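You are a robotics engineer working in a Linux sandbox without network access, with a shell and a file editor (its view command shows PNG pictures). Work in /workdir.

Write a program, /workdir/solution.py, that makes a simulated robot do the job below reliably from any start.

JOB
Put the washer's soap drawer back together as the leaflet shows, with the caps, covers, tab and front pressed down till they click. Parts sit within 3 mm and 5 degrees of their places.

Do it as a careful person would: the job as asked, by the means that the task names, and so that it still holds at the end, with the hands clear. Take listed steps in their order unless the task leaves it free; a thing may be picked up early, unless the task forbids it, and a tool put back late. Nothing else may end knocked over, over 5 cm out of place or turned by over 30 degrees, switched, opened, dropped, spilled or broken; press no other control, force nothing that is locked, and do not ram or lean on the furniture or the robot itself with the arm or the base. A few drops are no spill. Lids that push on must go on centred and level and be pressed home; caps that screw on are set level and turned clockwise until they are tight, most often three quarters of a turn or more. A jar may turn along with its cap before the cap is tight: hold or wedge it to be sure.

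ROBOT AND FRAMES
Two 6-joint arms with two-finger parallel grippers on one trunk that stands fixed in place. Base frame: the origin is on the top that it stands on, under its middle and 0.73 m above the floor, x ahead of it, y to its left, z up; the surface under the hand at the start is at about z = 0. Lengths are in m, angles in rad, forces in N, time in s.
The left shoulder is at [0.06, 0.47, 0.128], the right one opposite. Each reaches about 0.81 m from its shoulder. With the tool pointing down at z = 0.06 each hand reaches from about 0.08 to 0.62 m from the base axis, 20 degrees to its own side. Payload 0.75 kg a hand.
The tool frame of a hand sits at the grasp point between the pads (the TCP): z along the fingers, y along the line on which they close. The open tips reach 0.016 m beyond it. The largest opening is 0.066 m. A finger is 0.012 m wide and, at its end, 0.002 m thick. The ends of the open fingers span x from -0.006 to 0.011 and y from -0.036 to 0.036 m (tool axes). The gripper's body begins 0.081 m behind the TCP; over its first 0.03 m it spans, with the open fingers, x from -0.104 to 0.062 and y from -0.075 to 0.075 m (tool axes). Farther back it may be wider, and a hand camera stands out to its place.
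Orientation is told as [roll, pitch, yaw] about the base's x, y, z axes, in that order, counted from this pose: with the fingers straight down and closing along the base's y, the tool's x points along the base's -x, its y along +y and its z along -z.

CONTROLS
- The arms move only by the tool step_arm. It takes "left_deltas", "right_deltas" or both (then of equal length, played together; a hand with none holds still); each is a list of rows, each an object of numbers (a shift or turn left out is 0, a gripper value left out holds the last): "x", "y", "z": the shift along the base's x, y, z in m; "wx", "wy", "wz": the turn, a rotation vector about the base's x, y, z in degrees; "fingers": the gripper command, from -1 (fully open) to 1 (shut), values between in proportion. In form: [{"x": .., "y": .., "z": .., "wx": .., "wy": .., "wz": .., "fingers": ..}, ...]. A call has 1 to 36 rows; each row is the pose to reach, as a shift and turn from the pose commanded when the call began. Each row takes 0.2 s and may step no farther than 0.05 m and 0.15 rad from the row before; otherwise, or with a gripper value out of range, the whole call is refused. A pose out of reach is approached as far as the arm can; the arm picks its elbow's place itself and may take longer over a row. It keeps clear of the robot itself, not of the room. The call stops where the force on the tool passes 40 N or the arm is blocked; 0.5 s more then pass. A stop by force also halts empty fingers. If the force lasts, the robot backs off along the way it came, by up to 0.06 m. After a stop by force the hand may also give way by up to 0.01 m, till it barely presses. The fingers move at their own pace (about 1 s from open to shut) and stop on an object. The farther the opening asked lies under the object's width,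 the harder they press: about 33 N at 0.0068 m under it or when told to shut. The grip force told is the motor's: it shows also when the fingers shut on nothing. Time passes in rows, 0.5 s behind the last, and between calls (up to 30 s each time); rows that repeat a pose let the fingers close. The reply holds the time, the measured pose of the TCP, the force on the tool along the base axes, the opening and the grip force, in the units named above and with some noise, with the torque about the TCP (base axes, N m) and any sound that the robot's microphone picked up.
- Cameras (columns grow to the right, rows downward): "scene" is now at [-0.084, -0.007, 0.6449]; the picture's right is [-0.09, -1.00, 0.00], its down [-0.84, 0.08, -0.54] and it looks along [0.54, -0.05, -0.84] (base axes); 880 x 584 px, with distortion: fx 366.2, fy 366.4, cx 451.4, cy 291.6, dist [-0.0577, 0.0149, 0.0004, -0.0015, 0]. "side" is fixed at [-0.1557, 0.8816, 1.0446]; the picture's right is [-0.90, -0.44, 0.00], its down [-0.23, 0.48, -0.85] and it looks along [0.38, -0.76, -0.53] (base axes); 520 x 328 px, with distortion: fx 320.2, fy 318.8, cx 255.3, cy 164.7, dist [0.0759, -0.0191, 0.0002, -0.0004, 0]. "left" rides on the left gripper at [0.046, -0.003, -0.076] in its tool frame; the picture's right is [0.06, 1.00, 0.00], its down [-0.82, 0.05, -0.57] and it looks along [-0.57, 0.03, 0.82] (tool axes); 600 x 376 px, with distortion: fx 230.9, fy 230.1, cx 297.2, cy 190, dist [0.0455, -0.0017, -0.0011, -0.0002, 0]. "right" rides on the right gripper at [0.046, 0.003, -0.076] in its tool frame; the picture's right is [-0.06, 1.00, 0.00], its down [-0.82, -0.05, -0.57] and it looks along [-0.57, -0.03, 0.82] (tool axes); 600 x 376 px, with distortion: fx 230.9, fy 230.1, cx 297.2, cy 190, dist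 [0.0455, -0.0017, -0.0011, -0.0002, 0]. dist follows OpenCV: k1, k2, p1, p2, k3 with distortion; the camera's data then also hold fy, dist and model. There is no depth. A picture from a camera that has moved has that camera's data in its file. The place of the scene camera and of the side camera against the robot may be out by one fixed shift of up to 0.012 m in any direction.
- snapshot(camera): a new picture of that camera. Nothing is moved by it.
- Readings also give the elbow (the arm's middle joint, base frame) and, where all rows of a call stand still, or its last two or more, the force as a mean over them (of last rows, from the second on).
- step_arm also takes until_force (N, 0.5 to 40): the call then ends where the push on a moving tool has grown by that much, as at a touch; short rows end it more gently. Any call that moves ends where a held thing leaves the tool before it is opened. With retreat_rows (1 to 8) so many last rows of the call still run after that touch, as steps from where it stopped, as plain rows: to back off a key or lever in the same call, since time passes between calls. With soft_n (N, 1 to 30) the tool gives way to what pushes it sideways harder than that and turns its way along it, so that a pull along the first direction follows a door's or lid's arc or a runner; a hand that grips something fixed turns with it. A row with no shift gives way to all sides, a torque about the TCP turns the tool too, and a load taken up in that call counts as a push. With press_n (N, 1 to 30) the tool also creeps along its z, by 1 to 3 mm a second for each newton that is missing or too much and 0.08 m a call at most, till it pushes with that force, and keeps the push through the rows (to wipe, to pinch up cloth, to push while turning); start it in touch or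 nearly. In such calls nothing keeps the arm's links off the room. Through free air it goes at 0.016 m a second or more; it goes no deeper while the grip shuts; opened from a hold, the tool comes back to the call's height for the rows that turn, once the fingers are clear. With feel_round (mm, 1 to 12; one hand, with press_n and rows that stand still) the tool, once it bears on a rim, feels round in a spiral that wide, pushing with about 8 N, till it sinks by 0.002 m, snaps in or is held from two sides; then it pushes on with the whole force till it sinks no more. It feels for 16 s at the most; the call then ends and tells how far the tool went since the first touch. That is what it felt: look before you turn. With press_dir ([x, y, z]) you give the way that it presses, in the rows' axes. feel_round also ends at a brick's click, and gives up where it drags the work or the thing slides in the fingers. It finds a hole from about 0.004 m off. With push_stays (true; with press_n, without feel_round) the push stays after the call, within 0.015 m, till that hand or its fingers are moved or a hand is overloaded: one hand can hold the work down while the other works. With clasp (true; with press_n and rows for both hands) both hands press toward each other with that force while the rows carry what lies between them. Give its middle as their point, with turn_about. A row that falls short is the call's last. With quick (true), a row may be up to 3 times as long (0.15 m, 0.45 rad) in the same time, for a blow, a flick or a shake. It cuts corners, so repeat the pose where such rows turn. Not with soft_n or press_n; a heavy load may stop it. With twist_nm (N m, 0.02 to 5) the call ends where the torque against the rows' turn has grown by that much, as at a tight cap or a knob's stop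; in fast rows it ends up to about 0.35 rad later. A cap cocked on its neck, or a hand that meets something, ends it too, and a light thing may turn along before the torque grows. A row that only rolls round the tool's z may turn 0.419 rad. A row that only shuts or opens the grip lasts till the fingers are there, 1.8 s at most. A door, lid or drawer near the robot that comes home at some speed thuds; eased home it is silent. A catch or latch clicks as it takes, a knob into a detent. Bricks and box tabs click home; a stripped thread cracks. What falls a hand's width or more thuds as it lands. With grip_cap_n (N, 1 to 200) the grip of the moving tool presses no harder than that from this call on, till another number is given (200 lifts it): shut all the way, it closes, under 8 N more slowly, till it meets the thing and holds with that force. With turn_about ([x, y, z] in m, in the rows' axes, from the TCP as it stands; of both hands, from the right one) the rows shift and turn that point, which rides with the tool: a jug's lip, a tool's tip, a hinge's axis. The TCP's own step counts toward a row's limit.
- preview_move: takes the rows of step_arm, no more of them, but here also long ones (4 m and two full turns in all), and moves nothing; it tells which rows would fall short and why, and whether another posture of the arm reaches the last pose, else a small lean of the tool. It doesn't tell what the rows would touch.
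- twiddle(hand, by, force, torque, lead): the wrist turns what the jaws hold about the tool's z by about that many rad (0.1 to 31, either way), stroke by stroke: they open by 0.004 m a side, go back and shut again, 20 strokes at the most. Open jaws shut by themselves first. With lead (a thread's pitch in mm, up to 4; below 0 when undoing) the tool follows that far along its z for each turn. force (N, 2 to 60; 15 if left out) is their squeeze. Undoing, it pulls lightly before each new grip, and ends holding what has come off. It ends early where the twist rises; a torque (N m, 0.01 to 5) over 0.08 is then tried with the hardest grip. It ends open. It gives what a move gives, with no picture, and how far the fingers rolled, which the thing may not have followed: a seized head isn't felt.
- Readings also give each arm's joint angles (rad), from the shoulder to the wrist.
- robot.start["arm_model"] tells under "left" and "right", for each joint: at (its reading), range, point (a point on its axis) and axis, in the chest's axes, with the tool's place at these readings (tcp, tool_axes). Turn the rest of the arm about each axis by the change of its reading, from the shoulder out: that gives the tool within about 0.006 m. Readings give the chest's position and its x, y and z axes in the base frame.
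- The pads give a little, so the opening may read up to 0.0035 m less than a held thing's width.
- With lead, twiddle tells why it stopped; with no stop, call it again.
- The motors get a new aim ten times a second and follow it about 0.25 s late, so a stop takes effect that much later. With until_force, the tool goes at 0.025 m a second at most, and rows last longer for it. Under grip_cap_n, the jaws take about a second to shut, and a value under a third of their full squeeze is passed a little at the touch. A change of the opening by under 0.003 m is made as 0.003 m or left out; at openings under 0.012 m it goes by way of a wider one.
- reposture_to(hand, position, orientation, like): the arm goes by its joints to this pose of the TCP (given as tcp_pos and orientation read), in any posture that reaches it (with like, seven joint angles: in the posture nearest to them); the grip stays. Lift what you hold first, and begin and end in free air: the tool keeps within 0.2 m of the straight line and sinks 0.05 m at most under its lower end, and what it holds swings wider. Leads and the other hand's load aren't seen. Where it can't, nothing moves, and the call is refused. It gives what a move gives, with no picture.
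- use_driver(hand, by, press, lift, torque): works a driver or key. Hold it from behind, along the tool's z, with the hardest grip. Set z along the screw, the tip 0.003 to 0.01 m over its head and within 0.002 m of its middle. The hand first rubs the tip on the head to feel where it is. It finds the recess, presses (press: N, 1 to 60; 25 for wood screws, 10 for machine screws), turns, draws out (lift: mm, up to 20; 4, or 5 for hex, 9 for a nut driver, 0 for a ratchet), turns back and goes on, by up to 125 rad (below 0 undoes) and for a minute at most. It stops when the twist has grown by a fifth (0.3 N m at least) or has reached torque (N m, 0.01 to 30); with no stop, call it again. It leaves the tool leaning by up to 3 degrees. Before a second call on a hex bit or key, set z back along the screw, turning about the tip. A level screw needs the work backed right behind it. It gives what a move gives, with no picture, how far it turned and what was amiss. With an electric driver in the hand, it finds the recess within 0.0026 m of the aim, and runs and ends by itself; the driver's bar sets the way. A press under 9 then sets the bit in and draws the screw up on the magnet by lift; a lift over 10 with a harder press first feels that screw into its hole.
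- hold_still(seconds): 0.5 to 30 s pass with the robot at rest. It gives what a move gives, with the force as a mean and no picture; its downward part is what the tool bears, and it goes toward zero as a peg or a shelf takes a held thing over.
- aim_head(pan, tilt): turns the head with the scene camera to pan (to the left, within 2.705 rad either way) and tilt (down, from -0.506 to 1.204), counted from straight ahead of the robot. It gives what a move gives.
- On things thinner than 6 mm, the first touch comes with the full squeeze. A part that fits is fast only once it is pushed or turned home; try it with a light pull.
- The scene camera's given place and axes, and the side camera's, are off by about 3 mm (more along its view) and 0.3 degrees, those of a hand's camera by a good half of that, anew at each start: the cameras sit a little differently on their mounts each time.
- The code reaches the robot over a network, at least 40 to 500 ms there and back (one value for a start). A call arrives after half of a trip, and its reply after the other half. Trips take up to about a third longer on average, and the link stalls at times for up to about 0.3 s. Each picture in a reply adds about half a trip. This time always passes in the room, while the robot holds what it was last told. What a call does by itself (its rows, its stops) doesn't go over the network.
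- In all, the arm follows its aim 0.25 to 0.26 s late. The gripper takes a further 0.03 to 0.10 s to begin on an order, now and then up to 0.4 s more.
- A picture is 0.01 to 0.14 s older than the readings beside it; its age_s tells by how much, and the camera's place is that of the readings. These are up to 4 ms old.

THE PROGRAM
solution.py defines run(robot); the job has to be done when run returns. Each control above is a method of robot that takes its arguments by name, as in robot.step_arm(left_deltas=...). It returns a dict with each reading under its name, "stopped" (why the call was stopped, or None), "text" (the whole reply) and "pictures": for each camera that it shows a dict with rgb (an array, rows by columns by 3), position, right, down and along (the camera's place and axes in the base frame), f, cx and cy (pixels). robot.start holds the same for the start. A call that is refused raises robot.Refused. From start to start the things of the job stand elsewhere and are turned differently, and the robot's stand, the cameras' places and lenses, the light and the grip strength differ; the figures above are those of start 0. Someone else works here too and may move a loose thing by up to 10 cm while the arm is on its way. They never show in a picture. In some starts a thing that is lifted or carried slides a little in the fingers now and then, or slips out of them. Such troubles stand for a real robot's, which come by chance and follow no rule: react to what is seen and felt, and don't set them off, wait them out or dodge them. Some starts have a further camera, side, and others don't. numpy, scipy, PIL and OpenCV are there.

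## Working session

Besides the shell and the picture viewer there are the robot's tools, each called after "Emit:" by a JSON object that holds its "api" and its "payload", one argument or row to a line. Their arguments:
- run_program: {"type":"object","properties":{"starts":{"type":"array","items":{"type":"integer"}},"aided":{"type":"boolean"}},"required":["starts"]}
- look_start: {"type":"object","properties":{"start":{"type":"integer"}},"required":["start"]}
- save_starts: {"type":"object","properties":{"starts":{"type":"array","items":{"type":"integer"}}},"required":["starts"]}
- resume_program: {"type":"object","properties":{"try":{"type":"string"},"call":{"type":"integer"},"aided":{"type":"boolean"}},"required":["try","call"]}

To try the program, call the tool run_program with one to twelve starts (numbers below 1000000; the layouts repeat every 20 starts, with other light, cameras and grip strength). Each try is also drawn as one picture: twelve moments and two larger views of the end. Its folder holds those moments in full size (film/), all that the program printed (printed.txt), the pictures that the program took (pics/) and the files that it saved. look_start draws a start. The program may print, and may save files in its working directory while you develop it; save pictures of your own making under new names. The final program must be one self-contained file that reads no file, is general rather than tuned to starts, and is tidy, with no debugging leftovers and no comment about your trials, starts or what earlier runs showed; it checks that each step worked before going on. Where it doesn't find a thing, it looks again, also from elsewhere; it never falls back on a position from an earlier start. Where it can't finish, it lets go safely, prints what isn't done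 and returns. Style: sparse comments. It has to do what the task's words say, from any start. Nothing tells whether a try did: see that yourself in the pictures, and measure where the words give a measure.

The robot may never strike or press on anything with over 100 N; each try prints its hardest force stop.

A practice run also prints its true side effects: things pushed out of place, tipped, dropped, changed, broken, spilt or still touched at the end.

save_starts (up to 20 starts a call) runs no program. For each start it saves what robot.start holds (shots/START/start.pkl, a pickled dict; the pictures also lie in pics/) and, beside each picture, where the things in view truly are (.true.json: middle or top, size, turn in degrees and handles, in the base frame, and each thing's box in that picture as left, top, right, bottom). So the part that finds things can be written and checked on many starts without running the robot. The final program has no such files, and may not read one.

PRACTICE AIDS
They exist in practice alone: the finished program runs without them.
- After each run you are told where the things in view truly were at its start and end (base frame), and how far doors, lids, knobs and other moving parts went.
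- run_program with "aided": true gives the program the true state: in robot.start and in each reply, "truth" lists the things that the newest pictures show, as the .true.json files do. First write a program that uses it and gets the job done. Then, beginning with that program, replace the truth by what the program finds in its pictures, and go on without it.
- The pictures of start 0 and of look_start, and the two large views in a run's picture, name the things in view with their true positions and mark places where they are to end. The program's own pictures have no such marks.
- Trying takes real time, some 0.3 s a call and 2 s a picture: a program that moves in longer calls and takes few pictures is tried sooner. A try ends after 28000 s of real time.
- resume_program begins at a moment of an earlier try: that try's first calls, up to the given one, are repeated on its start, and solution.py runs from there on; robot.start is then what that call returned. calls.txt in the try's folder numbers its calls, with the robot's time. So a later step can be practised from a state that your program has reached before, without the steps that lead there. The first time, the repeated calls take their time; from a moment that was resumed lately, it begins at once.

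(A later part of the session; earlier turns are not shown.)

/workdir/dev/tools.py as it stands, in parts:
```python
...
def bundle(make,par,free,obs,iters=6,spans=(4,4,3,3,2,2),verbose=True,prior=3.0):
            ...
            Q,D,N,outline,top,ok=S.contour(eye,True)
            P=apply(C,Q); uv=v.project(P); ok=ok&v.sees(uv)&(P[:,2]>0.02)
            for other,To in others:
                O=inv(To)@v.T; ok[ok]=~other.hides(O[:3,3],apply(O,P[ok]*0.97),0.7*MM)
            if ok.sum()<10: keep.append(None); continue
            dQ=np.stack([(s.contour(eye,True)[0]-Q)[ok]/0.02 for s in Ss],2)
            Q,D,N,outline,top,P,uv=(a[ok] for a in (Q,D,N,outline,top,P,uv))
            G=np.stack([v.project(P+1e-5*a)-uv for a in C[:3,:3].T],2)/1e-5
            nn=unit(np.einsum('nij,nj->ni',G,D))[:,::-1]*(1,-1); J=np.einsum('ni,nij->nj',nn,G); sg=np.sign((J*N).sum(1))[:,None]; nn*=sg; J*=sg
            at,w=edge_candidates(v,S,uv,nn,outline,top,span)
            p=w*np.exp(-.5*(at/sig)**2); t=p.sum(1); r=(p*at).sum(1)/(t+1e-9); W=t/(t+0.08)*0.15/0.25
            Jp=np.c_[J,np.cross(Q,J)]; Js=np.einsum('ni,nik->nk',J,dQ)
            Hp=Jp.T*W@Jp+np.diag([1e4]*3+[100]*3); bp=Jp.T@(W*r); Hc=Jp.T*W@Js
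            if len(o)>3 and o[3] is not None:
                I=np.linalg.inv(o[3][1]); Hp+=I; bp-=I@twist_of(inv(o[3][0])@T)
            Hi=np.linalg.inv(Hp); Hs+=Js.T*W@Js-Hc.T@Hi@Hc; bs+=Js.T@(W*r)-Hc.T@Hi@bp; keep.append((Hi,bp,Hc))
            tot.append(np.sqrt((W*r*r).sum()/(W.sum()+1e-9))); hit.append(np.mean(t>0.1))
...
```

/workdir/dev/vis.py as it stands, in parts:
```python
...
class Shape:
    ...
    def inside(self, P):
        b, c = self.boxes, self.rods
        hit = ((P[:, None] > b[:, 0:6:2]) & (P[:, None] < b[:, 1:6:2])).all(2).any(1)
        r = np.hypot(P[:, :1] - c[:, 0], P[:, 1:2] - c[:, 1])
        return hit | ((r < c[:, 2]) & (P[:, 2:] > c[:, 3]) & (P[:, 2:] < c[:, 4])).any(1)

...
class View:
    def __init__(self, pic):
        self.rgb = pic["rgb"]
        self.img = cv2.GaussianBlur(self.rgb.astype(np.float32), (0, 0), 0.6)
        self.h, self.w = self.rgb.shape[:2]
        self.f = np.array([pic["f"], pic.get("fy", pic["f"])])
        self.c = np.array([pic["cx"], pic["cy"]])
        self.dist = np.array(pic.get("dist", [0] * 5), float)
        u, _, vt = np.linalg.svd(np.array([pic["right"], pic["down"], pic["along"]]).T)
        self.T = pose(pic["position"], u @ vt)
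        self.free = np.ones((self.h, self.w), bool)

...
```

View /workdir/v/a.png

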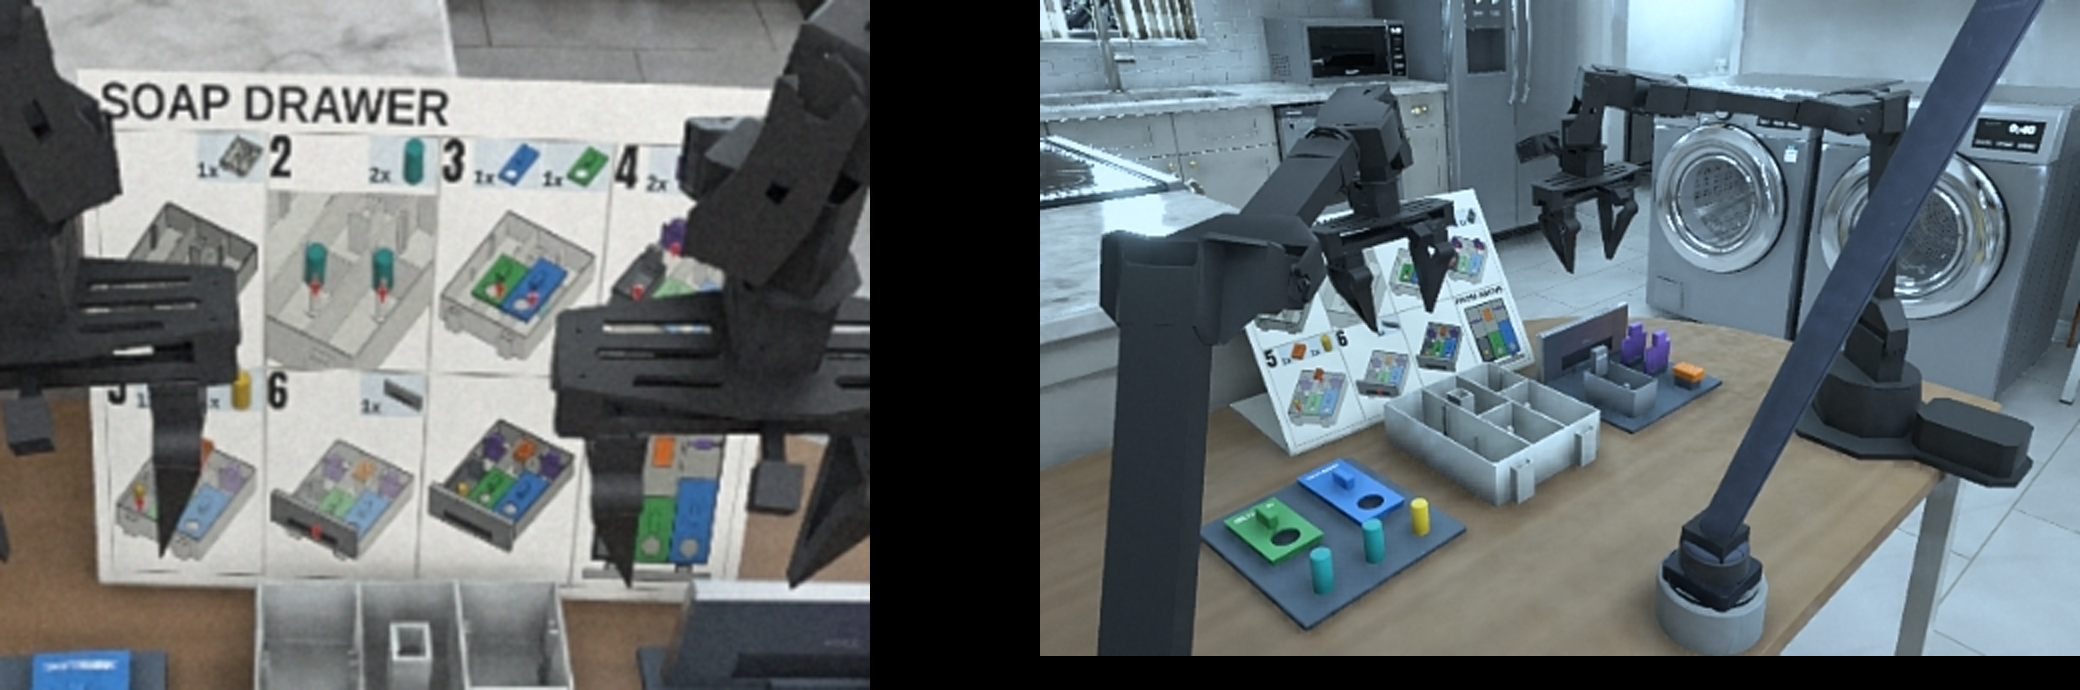

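```bash
mkdir -p /workdir/dev/src; cd /workdir/dev/src; cat > 1_geometry.py <<'E'
"""Puts a washer's soap drawer together in the order of its leaflet.

Every part is found and tracked by fitting its edges in the pictures. One filter joins these fits and learns
how far the arms' readings are out. While one hand sets a part in, the other hand's camera watches from the side.
"""
import itertools

import cv2
import numpy as np
from scipy.linalg import block_diag
from scipy.spatial.transform import Rotation

MM, DEG = 0.001, np.pi / 180
X, Y, Z = np.eye(3)


class Trouble(Exception):
    """A step did not work out."""


# ---------------------------------------------------------------- poses

def pose(p=(0, 0, 0), R=np.eye(3)):
    T = np.eye(4)
    T[:3, :3], T[:3, 3] = R, p
    return T


def inv(T):
    return pose(-T[:3, :3].T @ T[:3, 3], T[:3, :3].T)


def skew(v):
    return np.array([[0, -v[2], v[1]], [v[2], 0, -v[0]], [-v[1], v[0], 0]])


def turn(v):
    angle = np.sqrt(np.dot(v, v)) + 1e-12
    K = skew(v) / angle
    return np.eye(3) + np.sin(angle) * K + (1 - np.cos(angle)) * K @ K


def turn_of(R):
    return Rotation.from_matrix(R[:3, :3]).as_rotvec()


def twist(d):
    return pose(d[:3], turn(d[3:6]))


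def twist_of(T):
    return np.r_[T[:3, 3], turn_of(T)]


def adjoint(T):
    R = T[:3, :3]
    return np.block([[R, skew(T[:3, 3]) @ R], [np.zeros((3, 3)), R]])


def apply(T, P):
    return np.asarray(P) @ T[:3, :3].T + T[:3, 3]


def norm(v):
    return np.linalg.norm(v, axis=-1)


def unit(v):
    return v / (norm(v)[..., None] + 1e-12)


def shifted(T, d):
    return pose(T[:3, 3] + d, T[:3, :3])


def yaw_of(T):
    return np.arctan2(T[1, 0] - T[0, 1], T[0, 0] + T[1, 1])


def angle_between(a, b):
    return np.arccos(np.clip(unit(a) @ unit(b), -1, 1))


def righting(a, b):
    """The least turn that takes direction a to direction b."""
    return turn(unit(np.cross(a, b)) * angle_between(a, b))


def variances(shift, angle):
    return np.diag(np.r_[np.ones(3) * shift * MM, np.ones(3) * angle * DEG] ** 2)


def spread(T, pivot, shift, angle):
    """Covariance, in the axes of pose T, of shifts (mm) along and turns (degrees) about the base's axes at pivot."""
    M = adjoint(inv(T) @ pose(pivot))
    return M @ variances(shift, angle) @ M.T


E
cat > 2_shapes.py <<'E'
# ---------------------------------------------------------------- shapes

class Shape:
    """Boxes (x0, x1, y0, y1, z0, z1, bevel), upright rods (x, y, radius, z0, z1, bevel) and holes, in mm.

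    hue is (angle, half width, least saturation) for a coloured thing; a grey one has at most the saturation tint.
    Edges below floor or within a circle of corners are too unsharp to be used.
    """

    def __init__(self, boxes=(), rods=(), holes=(), step=2.5, hue=None, tint=0.3, pale=False, floor=-1, corners=()):
        self.boxes = np.array(boxes, float).reshape(-1, 7) * MM
        self.rods = np.array(rods, float).reshape(-1, 6) * MM
        self.hue, self.tint, self.pale, self.step = hue, tint, pale, step * MM
        rows = [self.box_edges(b) for b in self.boxes]
        for x, y, r, z0, z1, bevel in self.rods:
            rows += [self.ring(x, y, r, z1, bevel, 1, 1), self.ring(x, y, r, z0, bevel, -1, 1)]
        E = np.vstack(rows)
        self.points = E[:, :3]
        self.centre = (self.points.min(0) + self.points.max(0)) / 2
        self.size = np.ptp(self.points, axis=0)
        aside = 0.3 * MM * (E[:, 3:6] - E[:, 6:9])
        keep = (self.distance(E[:, :3] + aside) > 0) & (self.distance(E[:, :3] - aside) > 0) & (E[:, 2] > floor * MM)
        for x, y, r in corners:
            keep &= norm(E[:, :2] / MM - (x, y)) > r
        self.edges = np.vstack([E[keep]] + [self.ring(x * MM, 0, r * MM, z * MM, 0, 1, -1) for x, r, z in holes])
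        self.is_hole = np.arange(len(self.edges)) >= keep.sum()

    def box_edges(self, b):
        """Rows of point, the normals of its two faces, and bevel."""
        span, rows = b[:6].reshape(3, 2), []
        for (d, i, j), si, sj in itertools.product(((0, 2, 1), (1, 2, 0), (2, 0, 1)), (0, 1), (0, 1)):
            length = span[d, 1] - span[d, 0] - 2 * b[6]
            n = max(1, int(length / self.step))
            E = np.zeros((n, 10))
            E[:, d] = span[d, 0] + b[6] + (np.arange(n) + 0.5) / n * length
            E[:, i], E[:, j] = span[i, si], span[j, sj]
            E[:, 3 + i], E[:, 6 + j], E[:, 9] = 2 * si - 1, 2 * sj - 1, b[6]
            rows.append(E)
        return np.vstack(rows)

    def ring(self, x, y, r, z, bevel, up, out):
        a = np.linspace(0, 2 * np.pi, max(16, int(2 * np.pi * r / self.step)), endpoint=False)
        E = np.zeros((len(a), 10))
        E[:, 0], E[:, 1], E[:, 2] = x + r * np.cos(a), y + r * np.sin(a), z
        E[:, 5], E[:, 6], E[:, 7], E[:, 9] = up, out * np.cos(a), out * np.sin(a), bevel
        return E

    def distance(self, P):
        """How far points are outside the shape; below zero inside."""
        b, c, P = self.boxes, self.rods, P[:, None]
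        boxes = np.maximum(b[:, 0:6:2] - P, P - b[:, 1:6:2])
        rods = np.stack([norm(P[..., :2] - c[:, :2]) - c[:, 2], np.maximum(c[:, 3] - P[..., 2], P[..., 2] - c[:, 4])], 2)
        return np.hstack([norm(np.maximum(d, 0)) + np.minimum(d.max(2), 0) for d in (boxes, rods)]).min(1)

    def hides(self, eye, P, grow):
        """Which of the points P lie behind the shape, seen from eye."""
        d = P - eye
        d = np.where(abs(d) < 1e-9, 1e-9, d)
        g = grow - self.boxes[:, 6:] * 0.3 * (grow < 0)
        t0, t1 = (self.boxes[:, 0:6:2] - g - eye) / d[:, None], (self.boxes[:, 1:6:2] + g - eye) / d[:, None]
        near, far = np.minimum(t0, t1).max(2), np.maximum(t0, t1).min(2)
        hit = ((near < far) & (near < 1) & (far > 0)).any(1)
        for x, y, r, z0, z1, bevel in self.rods:
            g = grow - bevel * 0.3 * (grow < 0)
            e = eye[:2] - (x, y)
            a, b = (d[:, :2] ** 2).sum(1), d[:, :2] @ e
            root = b * b - a * (e @ e - (r + g) ** 2)
            s = np.sqrt(np.maximum(root, 0))
            t0, t1 = (z0 - g - eye[2]) / d[:, 2], (z1 + g - eye[2]) / d[:, 2]
            near, far = np.maximum((-b - s) / a, np.minimum(t0, t1)), np.minimum((s - b) / a, np.maximum(t0, t1))
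            hit |= (root > 0) & (near < far) & (near < 1) & (far > 0)
        return hit

    def contour(self, eye, thin=1):
        """The edge points seen from eye, their directions and outward normals, and which are outline or top."""
        E, hole = self.edges[::thin], self.is_hole[::thin]
        P, A, B, r = E[:, :3], E[:, 3:6], E[:, 6:9], E[:, 9:]
        D, V = np.cross(A, B), unit(eye - P)
        sees_a, sees_b = (A * V).sum(1) > 0, (B * V).sum(1) > 0
        outline = sees_a != sees_b
        N = unit(np.cross(D, V))
        N *= np.sign((N * np.where(outline[:, None], A + B, B)).sum(1))[:, None]
        Q = P + r * (np.where(outline[:, None], N, (A + B) * np.sqrt(0.5)) - A - B)
        sharp = outline | sees_a & (r[:, 0] < 1.05 * MM)
        rows = [(Q, D, N, outline, sees_a & (A[:, 2] > 0.5), hole, sharp)]
        for (x, y, radius, z0, z1, bevel), side in itertools.product(self.rods, (-1, 1)):
            e = eye[:2] - (x, y)
            a = np.arctan2(e[1], e[0]) + side * np.arccos(radius / max(norm(e), radius))
            z = np.linspace(z0 + bevel, z1 - bevel, 14)[1:-1:thin]
            n, yes = np.tile([np.cos(a), np.sin(a), 0], (len(z), 1)), np.ones(len(z), bool)
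            rows.append((n * radius + (x, y, 0) + np.outer(z, Z), n * 0 + Z, n, yes, ~yes, ~yes,
                         yes & (norm(e) > 1.5 * radius)))
        Q, D, N, outline, top, hole, ok = (np.concatenate(c) for c in zip(*rows))
        ok[ok] = ~self.hides(eye, Q[ok], -0.15 * MM)
        Q, D, N, outline, top, hole = (c[ok] for c in (Q, D, N, outline, top, hole))
        if self.hue:
            outline &= hole | ~self.hides(eye, 3 * (Q + 1.2 * MM * N) - 2 * eye, -0.15 * MM)
        return Q, D, N, outline, top


def tube(x0, x1, y0, y1, z0, z1, wall, bevel=0.0):
    return [(x0, x0 + wall, y0, y1, z0, z1, bevel), (x1 - wall, x1, y0, y1, z0, z1, bevel),
            (x0, x1, y0, y0 + wall, z0, z1, bevel), (x0, x1, y1 - wall, y1, z0, z1, bevel)]


def tub_shape():
    boxes = tube(-104, 116, -92, 92, 0, 58, 2.8) + tube(53.8, 82.8, -11.5, 11.5, 0, 54.6, 3)
    boxes += [(-103, 115, -91, 91, 0, 3, 0), (-2.9, 0, -30, 30, 0, 57.8, 0), (27.1, 30, -91, -30, 0, 57.8, 0)]
    for side, slot in ((1, 58.15), (-1, 81.25)):
        boxes += [(-103, 115, *sorted((side * 28.75, side * 31.65)), 0, 57.9, 0)]
        boxes += tube(-116, -102.2, *sorted((side * 41.6, side * 68.6)), 0, 46.2, 2)
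        for x, (y0, y1) in itertools.product((slot - 5.4, slot + 2.8), ((30, 36.6), (84.3, 91))):
            boxes += [(x, x + 2.6, *sorted((side * y0, side * y1)), 0, 52.8, 0.3)]
    boxes += [(-4.6, -1.8, y0, y1, 0, 30, 0.3) for y0, y1 in ((30, 36.6), (84.3, 91))]
    rods = [(x, y, 4.5, 0, 41, 1.5) for x, y in POSTS]
    return Shape(boxes, rods, pale=True, floor=12, corners=[(x, y, 6) for x in (-102, 116) for y in (-92, 92)])


def cover_shape(length, hue):
    x = length / 2
    boxes = [(-x, x, -29.5, 29.5, 8, 10, 0), (2 - x, x - 2, -27.5, 27.5, 0, 8.5, 0), (-3, 25, -6, 6, 6, 26, 2)]
    return Shape(boxes, holes=[(25 - x, 15, 10)], hue=hue)


def cup_shape():
    boxes = tube(-47.5, 47.5, -28, 28, 0, 44, 2.6, 0.8) + [(35.5, 47.5, -13, 13, 30, 74, 2), (-46, 46, -27, 27, 0, 2, 0)]
    return Shape(boxes, [(-12.1, 0, 4, 0, 34, 0.8)], floor=4, corners=[(x, y, 6) for x in (-47, 47) for y in (-28, 28)])


def panel_shape():
    boxes = [(-12.1, 1.9, -100, 100, 0, 82, 3), (-12.5, -11, -60, 60, 13, 33, 0)]
    boxes += [box for y in (-65, 45) for box in ((1, 12, y, y + 20, 52, 58, 0.5), (7, 12, y, y + 20, 26, 57, 0.5))]
    return Shape(boxes, step=3, tint=0.55)


POSTS = ((-29.6, 0), (0.45, -60.4))


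E
cat > 3_pictures.py <<'E'
# ---------------------------------------------------------------- pictures

def camera_pose(picture):
    u, _, vt = np.linalg.svd(np.array([picture["right"], picture["down"], picture["along"]]).T)
    return pose(picture["position"], u @ vt)


class View:
    """A picture taken from pose T; free marks the pixels that the hands do not cover."""

    def __init__(self, picture, T, balance=1.0):
        self.T = T
        self.image = cv2.GaussianBlur(np.float32(picture["rgb"] * balance), (0, 0), 0.6)
        self.f = np.array([picture["f"], picture.get("fy", picture["f"])])
        self.c = np.array([picture["cx"], picture["cy"]])
        self.dist = np.array(picture.get("dist", [0] * 5), float)
        self.free = np.zeros(self.image.shape[:2], np.uint8)
        self.free[4:-4, 4:-4] = 1

    def project(self, P):
        """The pixels of points given in the camera's axes."""
        z = np.maximum(P[..., 2], 0.005)
        x, y = P[..., 0] / z, P[..., 1] / z
        k1, k2, p1, p2, _ = self.dist.tolist()
        r = np.minimum(x * x + y * y, 3.0)
        k = 1 + r * (k1 + k2 * r)
        return np.stack([x * k + 2 * p1 * x * y + p2 * r, y * k + 2 * p2 * x * y + p1 * r], -1) * self.f + self.c \
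            + np.stack([2 * p2 * x * x, 2 * p1 * y * y], -1) * self.f * (r < 3.0)[..., None]

    def pixels(self, P):
        return self.project(apply(inv(self.T), P))

    def on_plane(self, uv, z):
        K = np.array([[self.f[0], 0, self.c[0]], [0, self.f[1], self.c[1]], [0, 0, 1]])
        xy = cv2.undistortPoints(np.array(uv, float).reshape(-1, 1, 2), K, self.dist).reshape(-1, 2)
        d = np.c_[xy, np.ones(len(xy))] @ self.T[:3, :3].T
        return self.T[:3, 3] + d * ((z - self.T[2, 3]) / np.minimum(d[:, 2], -1e-3))[:, None]

    def index(self, uv):
        h, w = self.free.shape
        return np.clip(uv[..., 1] + 0.5, 0, h - 1).astype(int), np.clip(uv[..., 0] + 0.5, 0, w - 1).astype(int)

    def sees(self, uv):
        return self.free[self.index(uv)] > 0

    def sample(self, uv):
        uv = np.float32(uv)
        return cv2.remap(self.image, uv[..., 0], uv[..., 1], cv2.INTER_LINEAR, borderMode=cv2.BORDER_REPLICATE)

    def cover(self, P):
        """Takes the hull of the points P out of use."""
        P = apply(inv(self.T), P)
        if (P[:, 2] > 0.01).sum() > 2:
            hull = cv2.convexHull(np.int32(np.clip(self.project(P[P[:, 2] > 0.01]), -5000, 5000)))
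            cv2.fillConvexPoly(self.free, hull, 0)
            cv2.polylines(self.free, [hull], True, 0, 6)


def colour_match(rgb, shape):
    """How well colours suit a shape, from 0 to 1."""
    hsv = cv2.cvtColor(np.ascontiguousarray(rgb, np.float32), cv2.COLOR_RGB2HSV)
    if not shape.hue:
        return np.clip((shape.tint - hsv[..., 1]) / 0.1, 0, 1)
    angle, width, least = shape.hue
    off = abs((hsv[..., 0] - angle + 180) % 360 - 180)
    return np.clip((width - off) / 10 + 0.5, 0, 1) * np.clip((hsv[..., 1] - least) / 0.12 + 0.5, 0, 1)


def edge_candidates(view, shape, uv, n, outline, top, reach, most=5):
    """Places and strengths of the likeliest edges along each normal n."""
    s = np.arange(-reach - 3, reach + 3.01, 0.5)
    line, side = uv[:, None] + s[:, None] * n[:, None], n[:, None, ::-1] * (1, -1)
    c = (view.sample(line) + view.sample(line + side) + view.sample(line - side)) / 3
    step = c[:, 7:-5] - c[:, 5:-7]
    g = norm(step) / np.sqrt(3)
    w = g / (g + 4 + 0.05 * c[:, 6:-6].mean(2))
    m = colour_match(c, shape)
    if shape.hue:
        inner, outer = np.maximum(m[:, 2:-10], m[:, :-12]), np.minimum(m[:, 10:-2], m[:, 12:])
        w *= inner * np.where(outline[:, None], 1 - 0.75 * outer, 0.7 * outer)
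    else:
        w *= m[:, 3:-9] * np.where(shape.pale & top[:, None] & (step.sum(2) > 0), 0.25, 1)
    a, b, e = g[:, :-2], g[:, 1:-1], g[:, 2:]
    w = w[:, 1:-1] * ((b > a) & (b >= e))
    at = s[7:-7] + 0.25 * (a - e) / np.minimum(a - 2 * b + e, -1e-6)
    best = np.argsort(-w, axis=1)[:, :most]
    at, w = np.take_along_axis(at, best, 1), np.take_along_axis(w, best, 1)
    at = np.where(w > 0, at, 0)
    return at, w ** 2 * view.sees(uv[:, None] + at[..., None] * n[:, None])


def trace(view, shape, T, others=(), thin=1):
    """A shape's visible edge points: pixels, normals, outline and top flags, and how they move with its pose."""
    C = inv(view.T) @ T
    Q, D, N, outline, top = shape.contour(inv(C)[:3, 3], thin)
    P = apply(C, Q)
    uv = view.project(P)
    ok = view.sees(uv) & (P[:, 2] > 0.02)
    for other, place in others:
        O = inv(place) @ view.T
        ok[ok] = ~other.hides(O[:3, 3], apply(O, P[ok] * 0.98), 0.7 * MM)
    Q, D, N, outline, top, P, uv = (a[ok] for a in (Q, D, N, outline, top, P, uv))
    G = np.stack([view.project(P + 1e-5 * axis) - uv for axis in C[:3, :3].T], 2) / 1e-5
    n = unit(np.einsum("nij,nj->ni", G, D))[:, ::-1] * (1, -1)
    J = np.einsum("ni,nij->nj", n, G)
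    sign = np.sign((J * N).sum(1))[:, None]
    return uv, n * sign, outline, top, np.c_[J * sign, np.cross(Q, J * sign), outline | top]


def settle(J, at, w, info, offset, d, widths):
    """Soft assignment of edges under a shrinking window, from several seeds d at once."""
    JJ = (J[:, :, None] * J[:, None]).reshape(len(J), -1)
    for width in widths:
        r = np.float32(at - (d @ J.T)[..., None])
        p = w * np.exp(r * r * np.float32(-0.5 / width ** 2))
        total = p.sum(2)
        scale = 0.15 / width ** 2 / (total + 0.08)
        H = ((total * scale) @ JJ).reshape(-1, *info.shape) + info
        d = d + np.linalg.solve(H, (((p * r).sum(2) * scale) @ J - (d + offset) @ info)[..., None])[..., 0]
    support = 0.15 * np.log1p(total / 0.08).sum(1)
    return d, support, support - 0.5 * ((d + offset) @ info * (d + offset)).sum(1), H


class Fit:
    """A pose with its covariance, the number and share of edge points found, and their support."""

    def __init__(self, T, cov=None, count=0, share=0.0, support=0.0, score=-np.inf):
        self.T, self.cov, self.count, self.share, self.support, self.score = T, cov, count, share, support, score


def fit(view, shape, T0, cov, others=()):
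    """The pose near T0 (covariance cov, in its own axes) at which a shape best suits the picture.

    A seventh unknown lets all edges swell or shrink with the camera's blur.
    """
    cov = block_diag(cov, 0.3 ** 2)
    info, best, starts = np.linalg.inv(cov), Fit(T0), [T0]
    uv, n, outline, top, J = trace(view, shape, T0, others, 1 + len(shape.edges) // 700)
    if len(J) < 8:
        return best
    reach = int(min(40, 3 * np.sqrt(np.percentile((J @ cov * J).sum(1), 80))))
    if reach > 5:
        at, w = edge_candidates(view, shape, uv, n, outline, top, reach)
        d = np.random.default_rng(0).normal(size=(20 + 2 * reach, 7)) @ np.linalg.cholesky(cov).T
        d *= np.minimum(1, 0.8 * reach / np.percentile(abs(d @ J.T), 80, axis=1))[:, None]
        d[0] = 0
        d, _, score, _ = settle(J, at, w, info, 0, d, np.repeat([min(5, reach / 3), min(4, reach / 3), 2.5, 2, 1.5, 1.2], 2))
        picks = []
        for e in d[np.argsort(-score)]:
            if len(picks) < 3 and all(np.sqrt(np.mean((J @ (e - p)) ** 2)) > 1.5 for p in picks):
                picks.append(e)
        starts = [T0 @ twist(e) for e in picks]
    for T in starts:
        for span, widths in ((6, [2.5, 2, 2, 1.5, 1.5, 1, 1]), (3, [1, 1, 0.7, 0.7, 0.7])):
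            uv, n, outline, top, J = trace(view, shape, T, others)
            if len(J) < 8:
                break
            at, w = edge_candidates(view, shape, uv, n, outline, top, span)
            d, support, score, H = settle(J, at, w, info, np.r_[twist_of(inv(T0) @ T), 0], np.zeros((1, 7)), widths)
            T = T @ twist(d[0])
        else:
            found = ((abs(at - (J @ d[0])[:, None]) < 1.0) & (w > 0.1)).any(1)
            share = found[outline].sum() / max(outline.sum(), 8) if shape.hue else found.mean()
            if score[0] > best.score:
                best = Fit(T, np.linalg.inv(H[0])[:6, :6], found.sum(), share, support[0], score[0])
    return best


def edge_maps(view, shape, match, slack):
    """For eight directions, how strong an edge lies near each pixel."""
    image = match[..., None] * 100 if shape.hue else view.image
    gx, gy = (cv2.Sobel(image, cv2.CV_32F, *d).reshape(image.shape) / 4 for d in ((1, 0), (0, 1)))
    xx, yy, xy = (gx * gx).mean(2), (gy * gy).mean(2), (gx * gy).mean(2)
    g, direction = np.sqrt(xx + yy), np.arctan2(2 * xy, xx - yy)
    strength = g / (g + (40 if shape.hue else 6 + 0.08 * image.mean(2))) * view.free
    maps = [cv2.dilate(strength * np.float32(np.cos(direction - k * np.pi / 4).clip(0) ** 2), np.ones((3, 3)))
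            for k in range(8)]
    return np.array([cv2.GaussianBlur(m, (0, 0), slack) for m in maps])


def search(view, shape, rests, allowed, most=6):
    """Likely poses of a shape, resting in one of the given turns anywhere that allowed(points) lets it."""
    match = colour_match(view.image, shape)
    body = cv2.erode(np.uint8(match > 0.5) & view.free, np.ones((3, 3)))
    pixels = np.argwhere(body)[:, ::-1]
    length = max(shape.size)
    cell = np.clip(length / 35, 0.003, 0.008)
    found, maps = [], None
    for rest in rests if len(pixels) else ():
        height = np.ptp(shape.points @ rest[2]) / 2 + 0.004
        spots = view.on_plane(pixels, height)
        spots = np.unique(np.round(spots[allowed(spots), :2] / cell), axis=0) * cell
        spots = np.c_[spots, np.full(len(spots), height)]
        if not len(spots):
            continue
        far = norm(spots.mean(0) - view.T[:3, 3])
        if maps is None:
            maps = edge_maps(view, shape, match, 0.5 * cell * view.f[0] / far)
        tiles = np.unique(np.floor(spots / (0.25 * far)), axis=0, return_inverse=True)[1].ravel()
        radius = np.hypot(*((shape.points - shape.centre) @ rest[:2].T).T).max()
        for yaw in np.linspace(0, 2 * np.pi, int(np.clip(np.pi * radius / cell, 16, 72)), endpoint=False):
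            R = turn(yaw * Z) @ rest
            for tile in range(tiles.max() + 1):
                here = spots[tiles == tile]
                eye = (view.T[:3, 3] - here.mean(0)) @ R + shape.centre
                Q, D, _, outline, _ = shape.contour(eye, 1 + len(shape.edges) // 250)
                Q, D = ((a[outline] if shape.hue else a) @ R.T for a in (Q - shape.centre, D))
                along = view.pixels(here.mean(0) + Q + MM * D) - view.pixels(here.mean(0) + Q)
                bins = np.round(np.arctan2(along[:, 0], -along[:, 1]) / (np.pi / 8)).astype(int) % 8
                at = view.index(view.pixels(here[:, None] + Q))
                score = maps[(bins, *at)].sum(1) / np.sqrt(view.free[at].sum(1) + 0.3 * len(Q) + 1) / np.sqrt(len(Q) + 1)
                found += [(score[i], pose(here[i] - R @ shape.centre, R)) for i in np.argsort(-score)[:2]]
    picks, probes = [], shape.centre + (np.eye(3) - 1 / 3) * shape.size * (1 if len(shape.boxes) else Z)
    for _, T in sorted(found, key=lambda f: -f[0]):
        if all(norm(apply(T, probes) - apply(other, probes)).max() > 2.5 * cell for other in picks):
            picks.append(T)
            if len(picks) == most:
                break
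    return picks


E
cd ..; cat > t10.py <<'E'
import sys,pickle,json,time,glob
exec(''.join(open(f).read() for f in sorted(glob.glob('/workdir/dev/src/[123]_*.py'))))
from tools import sheet
np.set_printoptions(precision=1,suppress=True,linewidth=200)
UP=[np.eye(3)]; side=[turn(np.pi/2*Y)]
K={'tub':(tub_shape(),UP),'bleach':(cover_shape(100,(125,35,.25)),UP),'softener':(cover_shape(130,(210,16,.42)),UP),
 'long':(Shape(rods=[(0,0,10,0,42,1.5)],hue=(180,16,.25),step=2),UP+side),'short':(Shape(rods=[(0,0,9,0,36,1.5)],hue=(50,14,.35),step=2),UP+side),
 'gate':(Shape([(-2,2,-28,28,0,52,0),(-6,6,-12,12,51,72,1.5)],hue=(266,24,.25)),UP),'tab':(Shape([(-21,21,-14,14,14,28,2.5),(-11,11,-8,8,0,15,.5)],hue=(24,14,.62),step=2),UP),
 'cup':(cup_shape(),UP),'panel':(panel_shape(),UP)}
for s in map(int,sys.argv[1].split(',')):
    st=pickle.load(open(f'/workdir/shots/{s}/start.pkl','rb')); p=st['pictures']['scene']; v=View(p,camera_pose(p))
    tr=[x for x in json.load(open(f'/workdir/shots/{s}/pics/000_scene.true.json')).values() if isinstance(x,list)][0]
    for k in sys.argv[2].split(',') if len(sys.argv)>2 else K:
        S,rests=K[k]; t=time.time()
        H=search(v,S,rests,lambda P:(P[:,0]>.12)&(P[:,0]<.6)&(abs(P[:,1])<.52)); t1=time.time()-t
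        F=sorted((fit(v,S,T,spread(T,apply(T,S.centre),(4,4,4),(1.5,1.5,5))) for T in H),key=lambda f:-f.support*f.share)
        out=''
        for f in F[:3]:
            c=apply(f.T,S.centre); e=min(((c-x['centre'],x) for x in tr if k in x['name']),key=lambda a:norm(a[0]))
            out+=f' | {e[0]*1000} yaw {(yaw_of(f.T)/DEG-e[1]["yaw"]-90+180)%360-180:.0f} up {f.T[2,2]:.1f} sh {f.share:.2f} su {f.support:.0f}'
        print(s,k,f'{t1:.1f}s',out)
E
python3 t10.py 3,13
```

```text
3 tub 6.4s  | [ 2.3 -3.6 -2.2] yaw -0 up 1.0 sh 0.87 su 428 | [ 2.3 -3.6 -2.2] yaw -0 up 1.0 sh 0.87 su 428 | [ 2.6 -3.6 -2.5] yaw -0 up 1.0 sh 0.87 su 427
3 bleach 0.4s  | [ 7.1 -3.5 -3.1] yaw 1 up 1.0 sh 0.99 su 54 | [ 8.1 -3.  -4.4] yaw 0 up 1.0 sh 0.99 su 54 | [ 7.1 -3.5 -3.1] yaw 0 up 1.0 sh 0.99 su 54
3 softener 0.3s  | [ 5.6 -3.7 -3.6] yaw 0 up 1.0 sh 0.89 su 53 | [ 5.7 -3.7 -3.7] yaw 0 up 1.0 sh 0.89 su 53 | [ 5.3 -3.8 -3.2] yaw -0 up 1.0 sh 0.89 su 52
3 long 0.1s  | [ 5.2 -2.9 -3.8] yaw 156 up 1.0 sh 1.00 su 14 | [ 4.7 -2.8 -3.4] yaw 133 up 1.0 sh 1.00 su 14 | [ 11.9   1.7 -16.6] yaw 29 up -0.0 sh 0.76 su 10
3 short 0.1s  | [ 4.5 -3.  -4. ] yaw 43 up 1.0 sh 1.00 su 16 | [ 11.1  -1.  -14.2] yaw 16 up -0.0 sh 0.77 su 13 | [ 11.1  -1.  -14.2] yaw -161 up 0.0 sh 0.73 su 12
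3 gate 0.2s  | [ 5.4 -6.6 -5. ] yaw 179 up 1.0 sh 0.76 su 20 | [ 6.3 -7.2 -6. ] yaw -179 up 1.0 sh 0.76 su 20 | [ 5.8 -6.5 -5.2] yaw 2 up 1.0 sh 0.77 su 20
3 tab 0.1s  | [ 4.3 -7.5 -6.7] yaw 175 up 1.0 sh 0.84 su 16 | [ 4.3 -7.5 -6.7] yaw -5 up 1.0 sh 0.84 su 16 | [ 3.4 -6.6 -4.7] yaw -179 up 1.0 sh 0.85 su 15
3 cup 9.5s  | [ 4.9 -5.1 -4.6] yaw -0 up 1.0 sh 0.93 su 67 | [ 5.5 -5.6 -5.4] yaw -0 up 1.0 sh 0.92 su 67 | [ 39.3 135.   -2.2] yaw 179 up 1.0 sh 0.63 su 47
3 panel 6.1s  | [ 2.8 -4.9 -2.6] yaw 0 up 1.0 sh 0.92 su 65 | [ 3.  -5.1 -2.9] yaw 0 up 1.0 sh 0.92 su 65 | [ 2.5 -4.8 -2.3] yaw 0 up 1.0 sh 0.92 su 65
13 tub 5.9s  | [ 4.5  5.9 -0.8] yaw -0 up 1.0 sh 0.82 su 393 | [ 4.5  6.  -0.8] yaw -0 up 1.0 sh 0.82 su 393 | [ 4.2  6.  -0.4] yaw -0 up 1.0 sh 0.82 su 393
13 bleach 0.4s  | [11.   8.4 -2.1] yaw -0 up 1.0 sh 0.99 su 52 | [12.4  9.1 -3.8] yaw -0 up 1.0 sh 0.99 su 52 | [11.8  8.8 -3. ] yaw 0 up 1.0 sh 0.98 su 52
13 softener 0.3s  | [ 9.1  7.  -1.5] yaw -0 up 1.0 sh 0.94 su 49 | [ 9.4  7.2 -1.8] yaw -0 up 1.0 sh 0.93 su 49 | [ 9.3  7.2 -1.8] yaw -0 up 1.0 sh 0.93 su 49
13 long 0.1s  | [ 9.3 10.2 -4.4] yaw -94 up -0.0 sh 1.00 su 14 | [ 9.2 10.1 -4.3] yaw 86 up 0.0 sh 1.00 su 14 | [ 8.5  8.4 -3.5] yaw -0 up 1.0 sh 0.98 su 13
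13 short 0.1s  | [ 7.9  7.6 -3.9] yaw 23 up 1.0 sh 1.00 su 16 | [ 14.4   9.9 -13.9] yaw 18 up -0.0 sh 0.85 su 13 | [ 14.4   9.9 -13.9] yaw -159 up 0.0 sh 0.79 su 13
13 gate 0.2s  | [ 7.4  1.7 -5.2] yaw -1 up 1.0 sh 0.85 su 20 | [ 6.   3.3 -4. ] yaw 177 up 1.0 sh 0.72 su 18 | [ 7.7  2.2 -5.8] yaw 180 up 1.0 sh 0.72 su 17
13 tab 0.1s  | [ 5.3  2.8 -5.4] yaw 175 up 1.0 sh 0.93 su 22 | [ 5.3  2.8 -5.4] yaw -5 up 1.0 sh 0.93 su 22 | [ 6.2  2.  -6.3] yaw 0 up 1.0 sh 0.99 su 19
13 cup 8.8s  | [ 7.2  3.  -5.5] yaw 1 up 1.0 sh 0.83 su 60 | [ 43.9 145.   -0.7] yaw 180 up 1.0 sh 0.68 su 47 | [ 13.4 206.1  -0.4] yaw -180 up 1.0 sh 0.55 su 46
13 panel 5.9s  | [105.2 101.2  -4.1] yaw -104 up 1.0 sh 0.68 su 78 | [129.3  95.4  -2.7] yaw -104 up 1.0 sh 0.67 su 77 | [147.2  91.2  -2.3] yaw -104 up 1.0 sh 0.66 su 76
```

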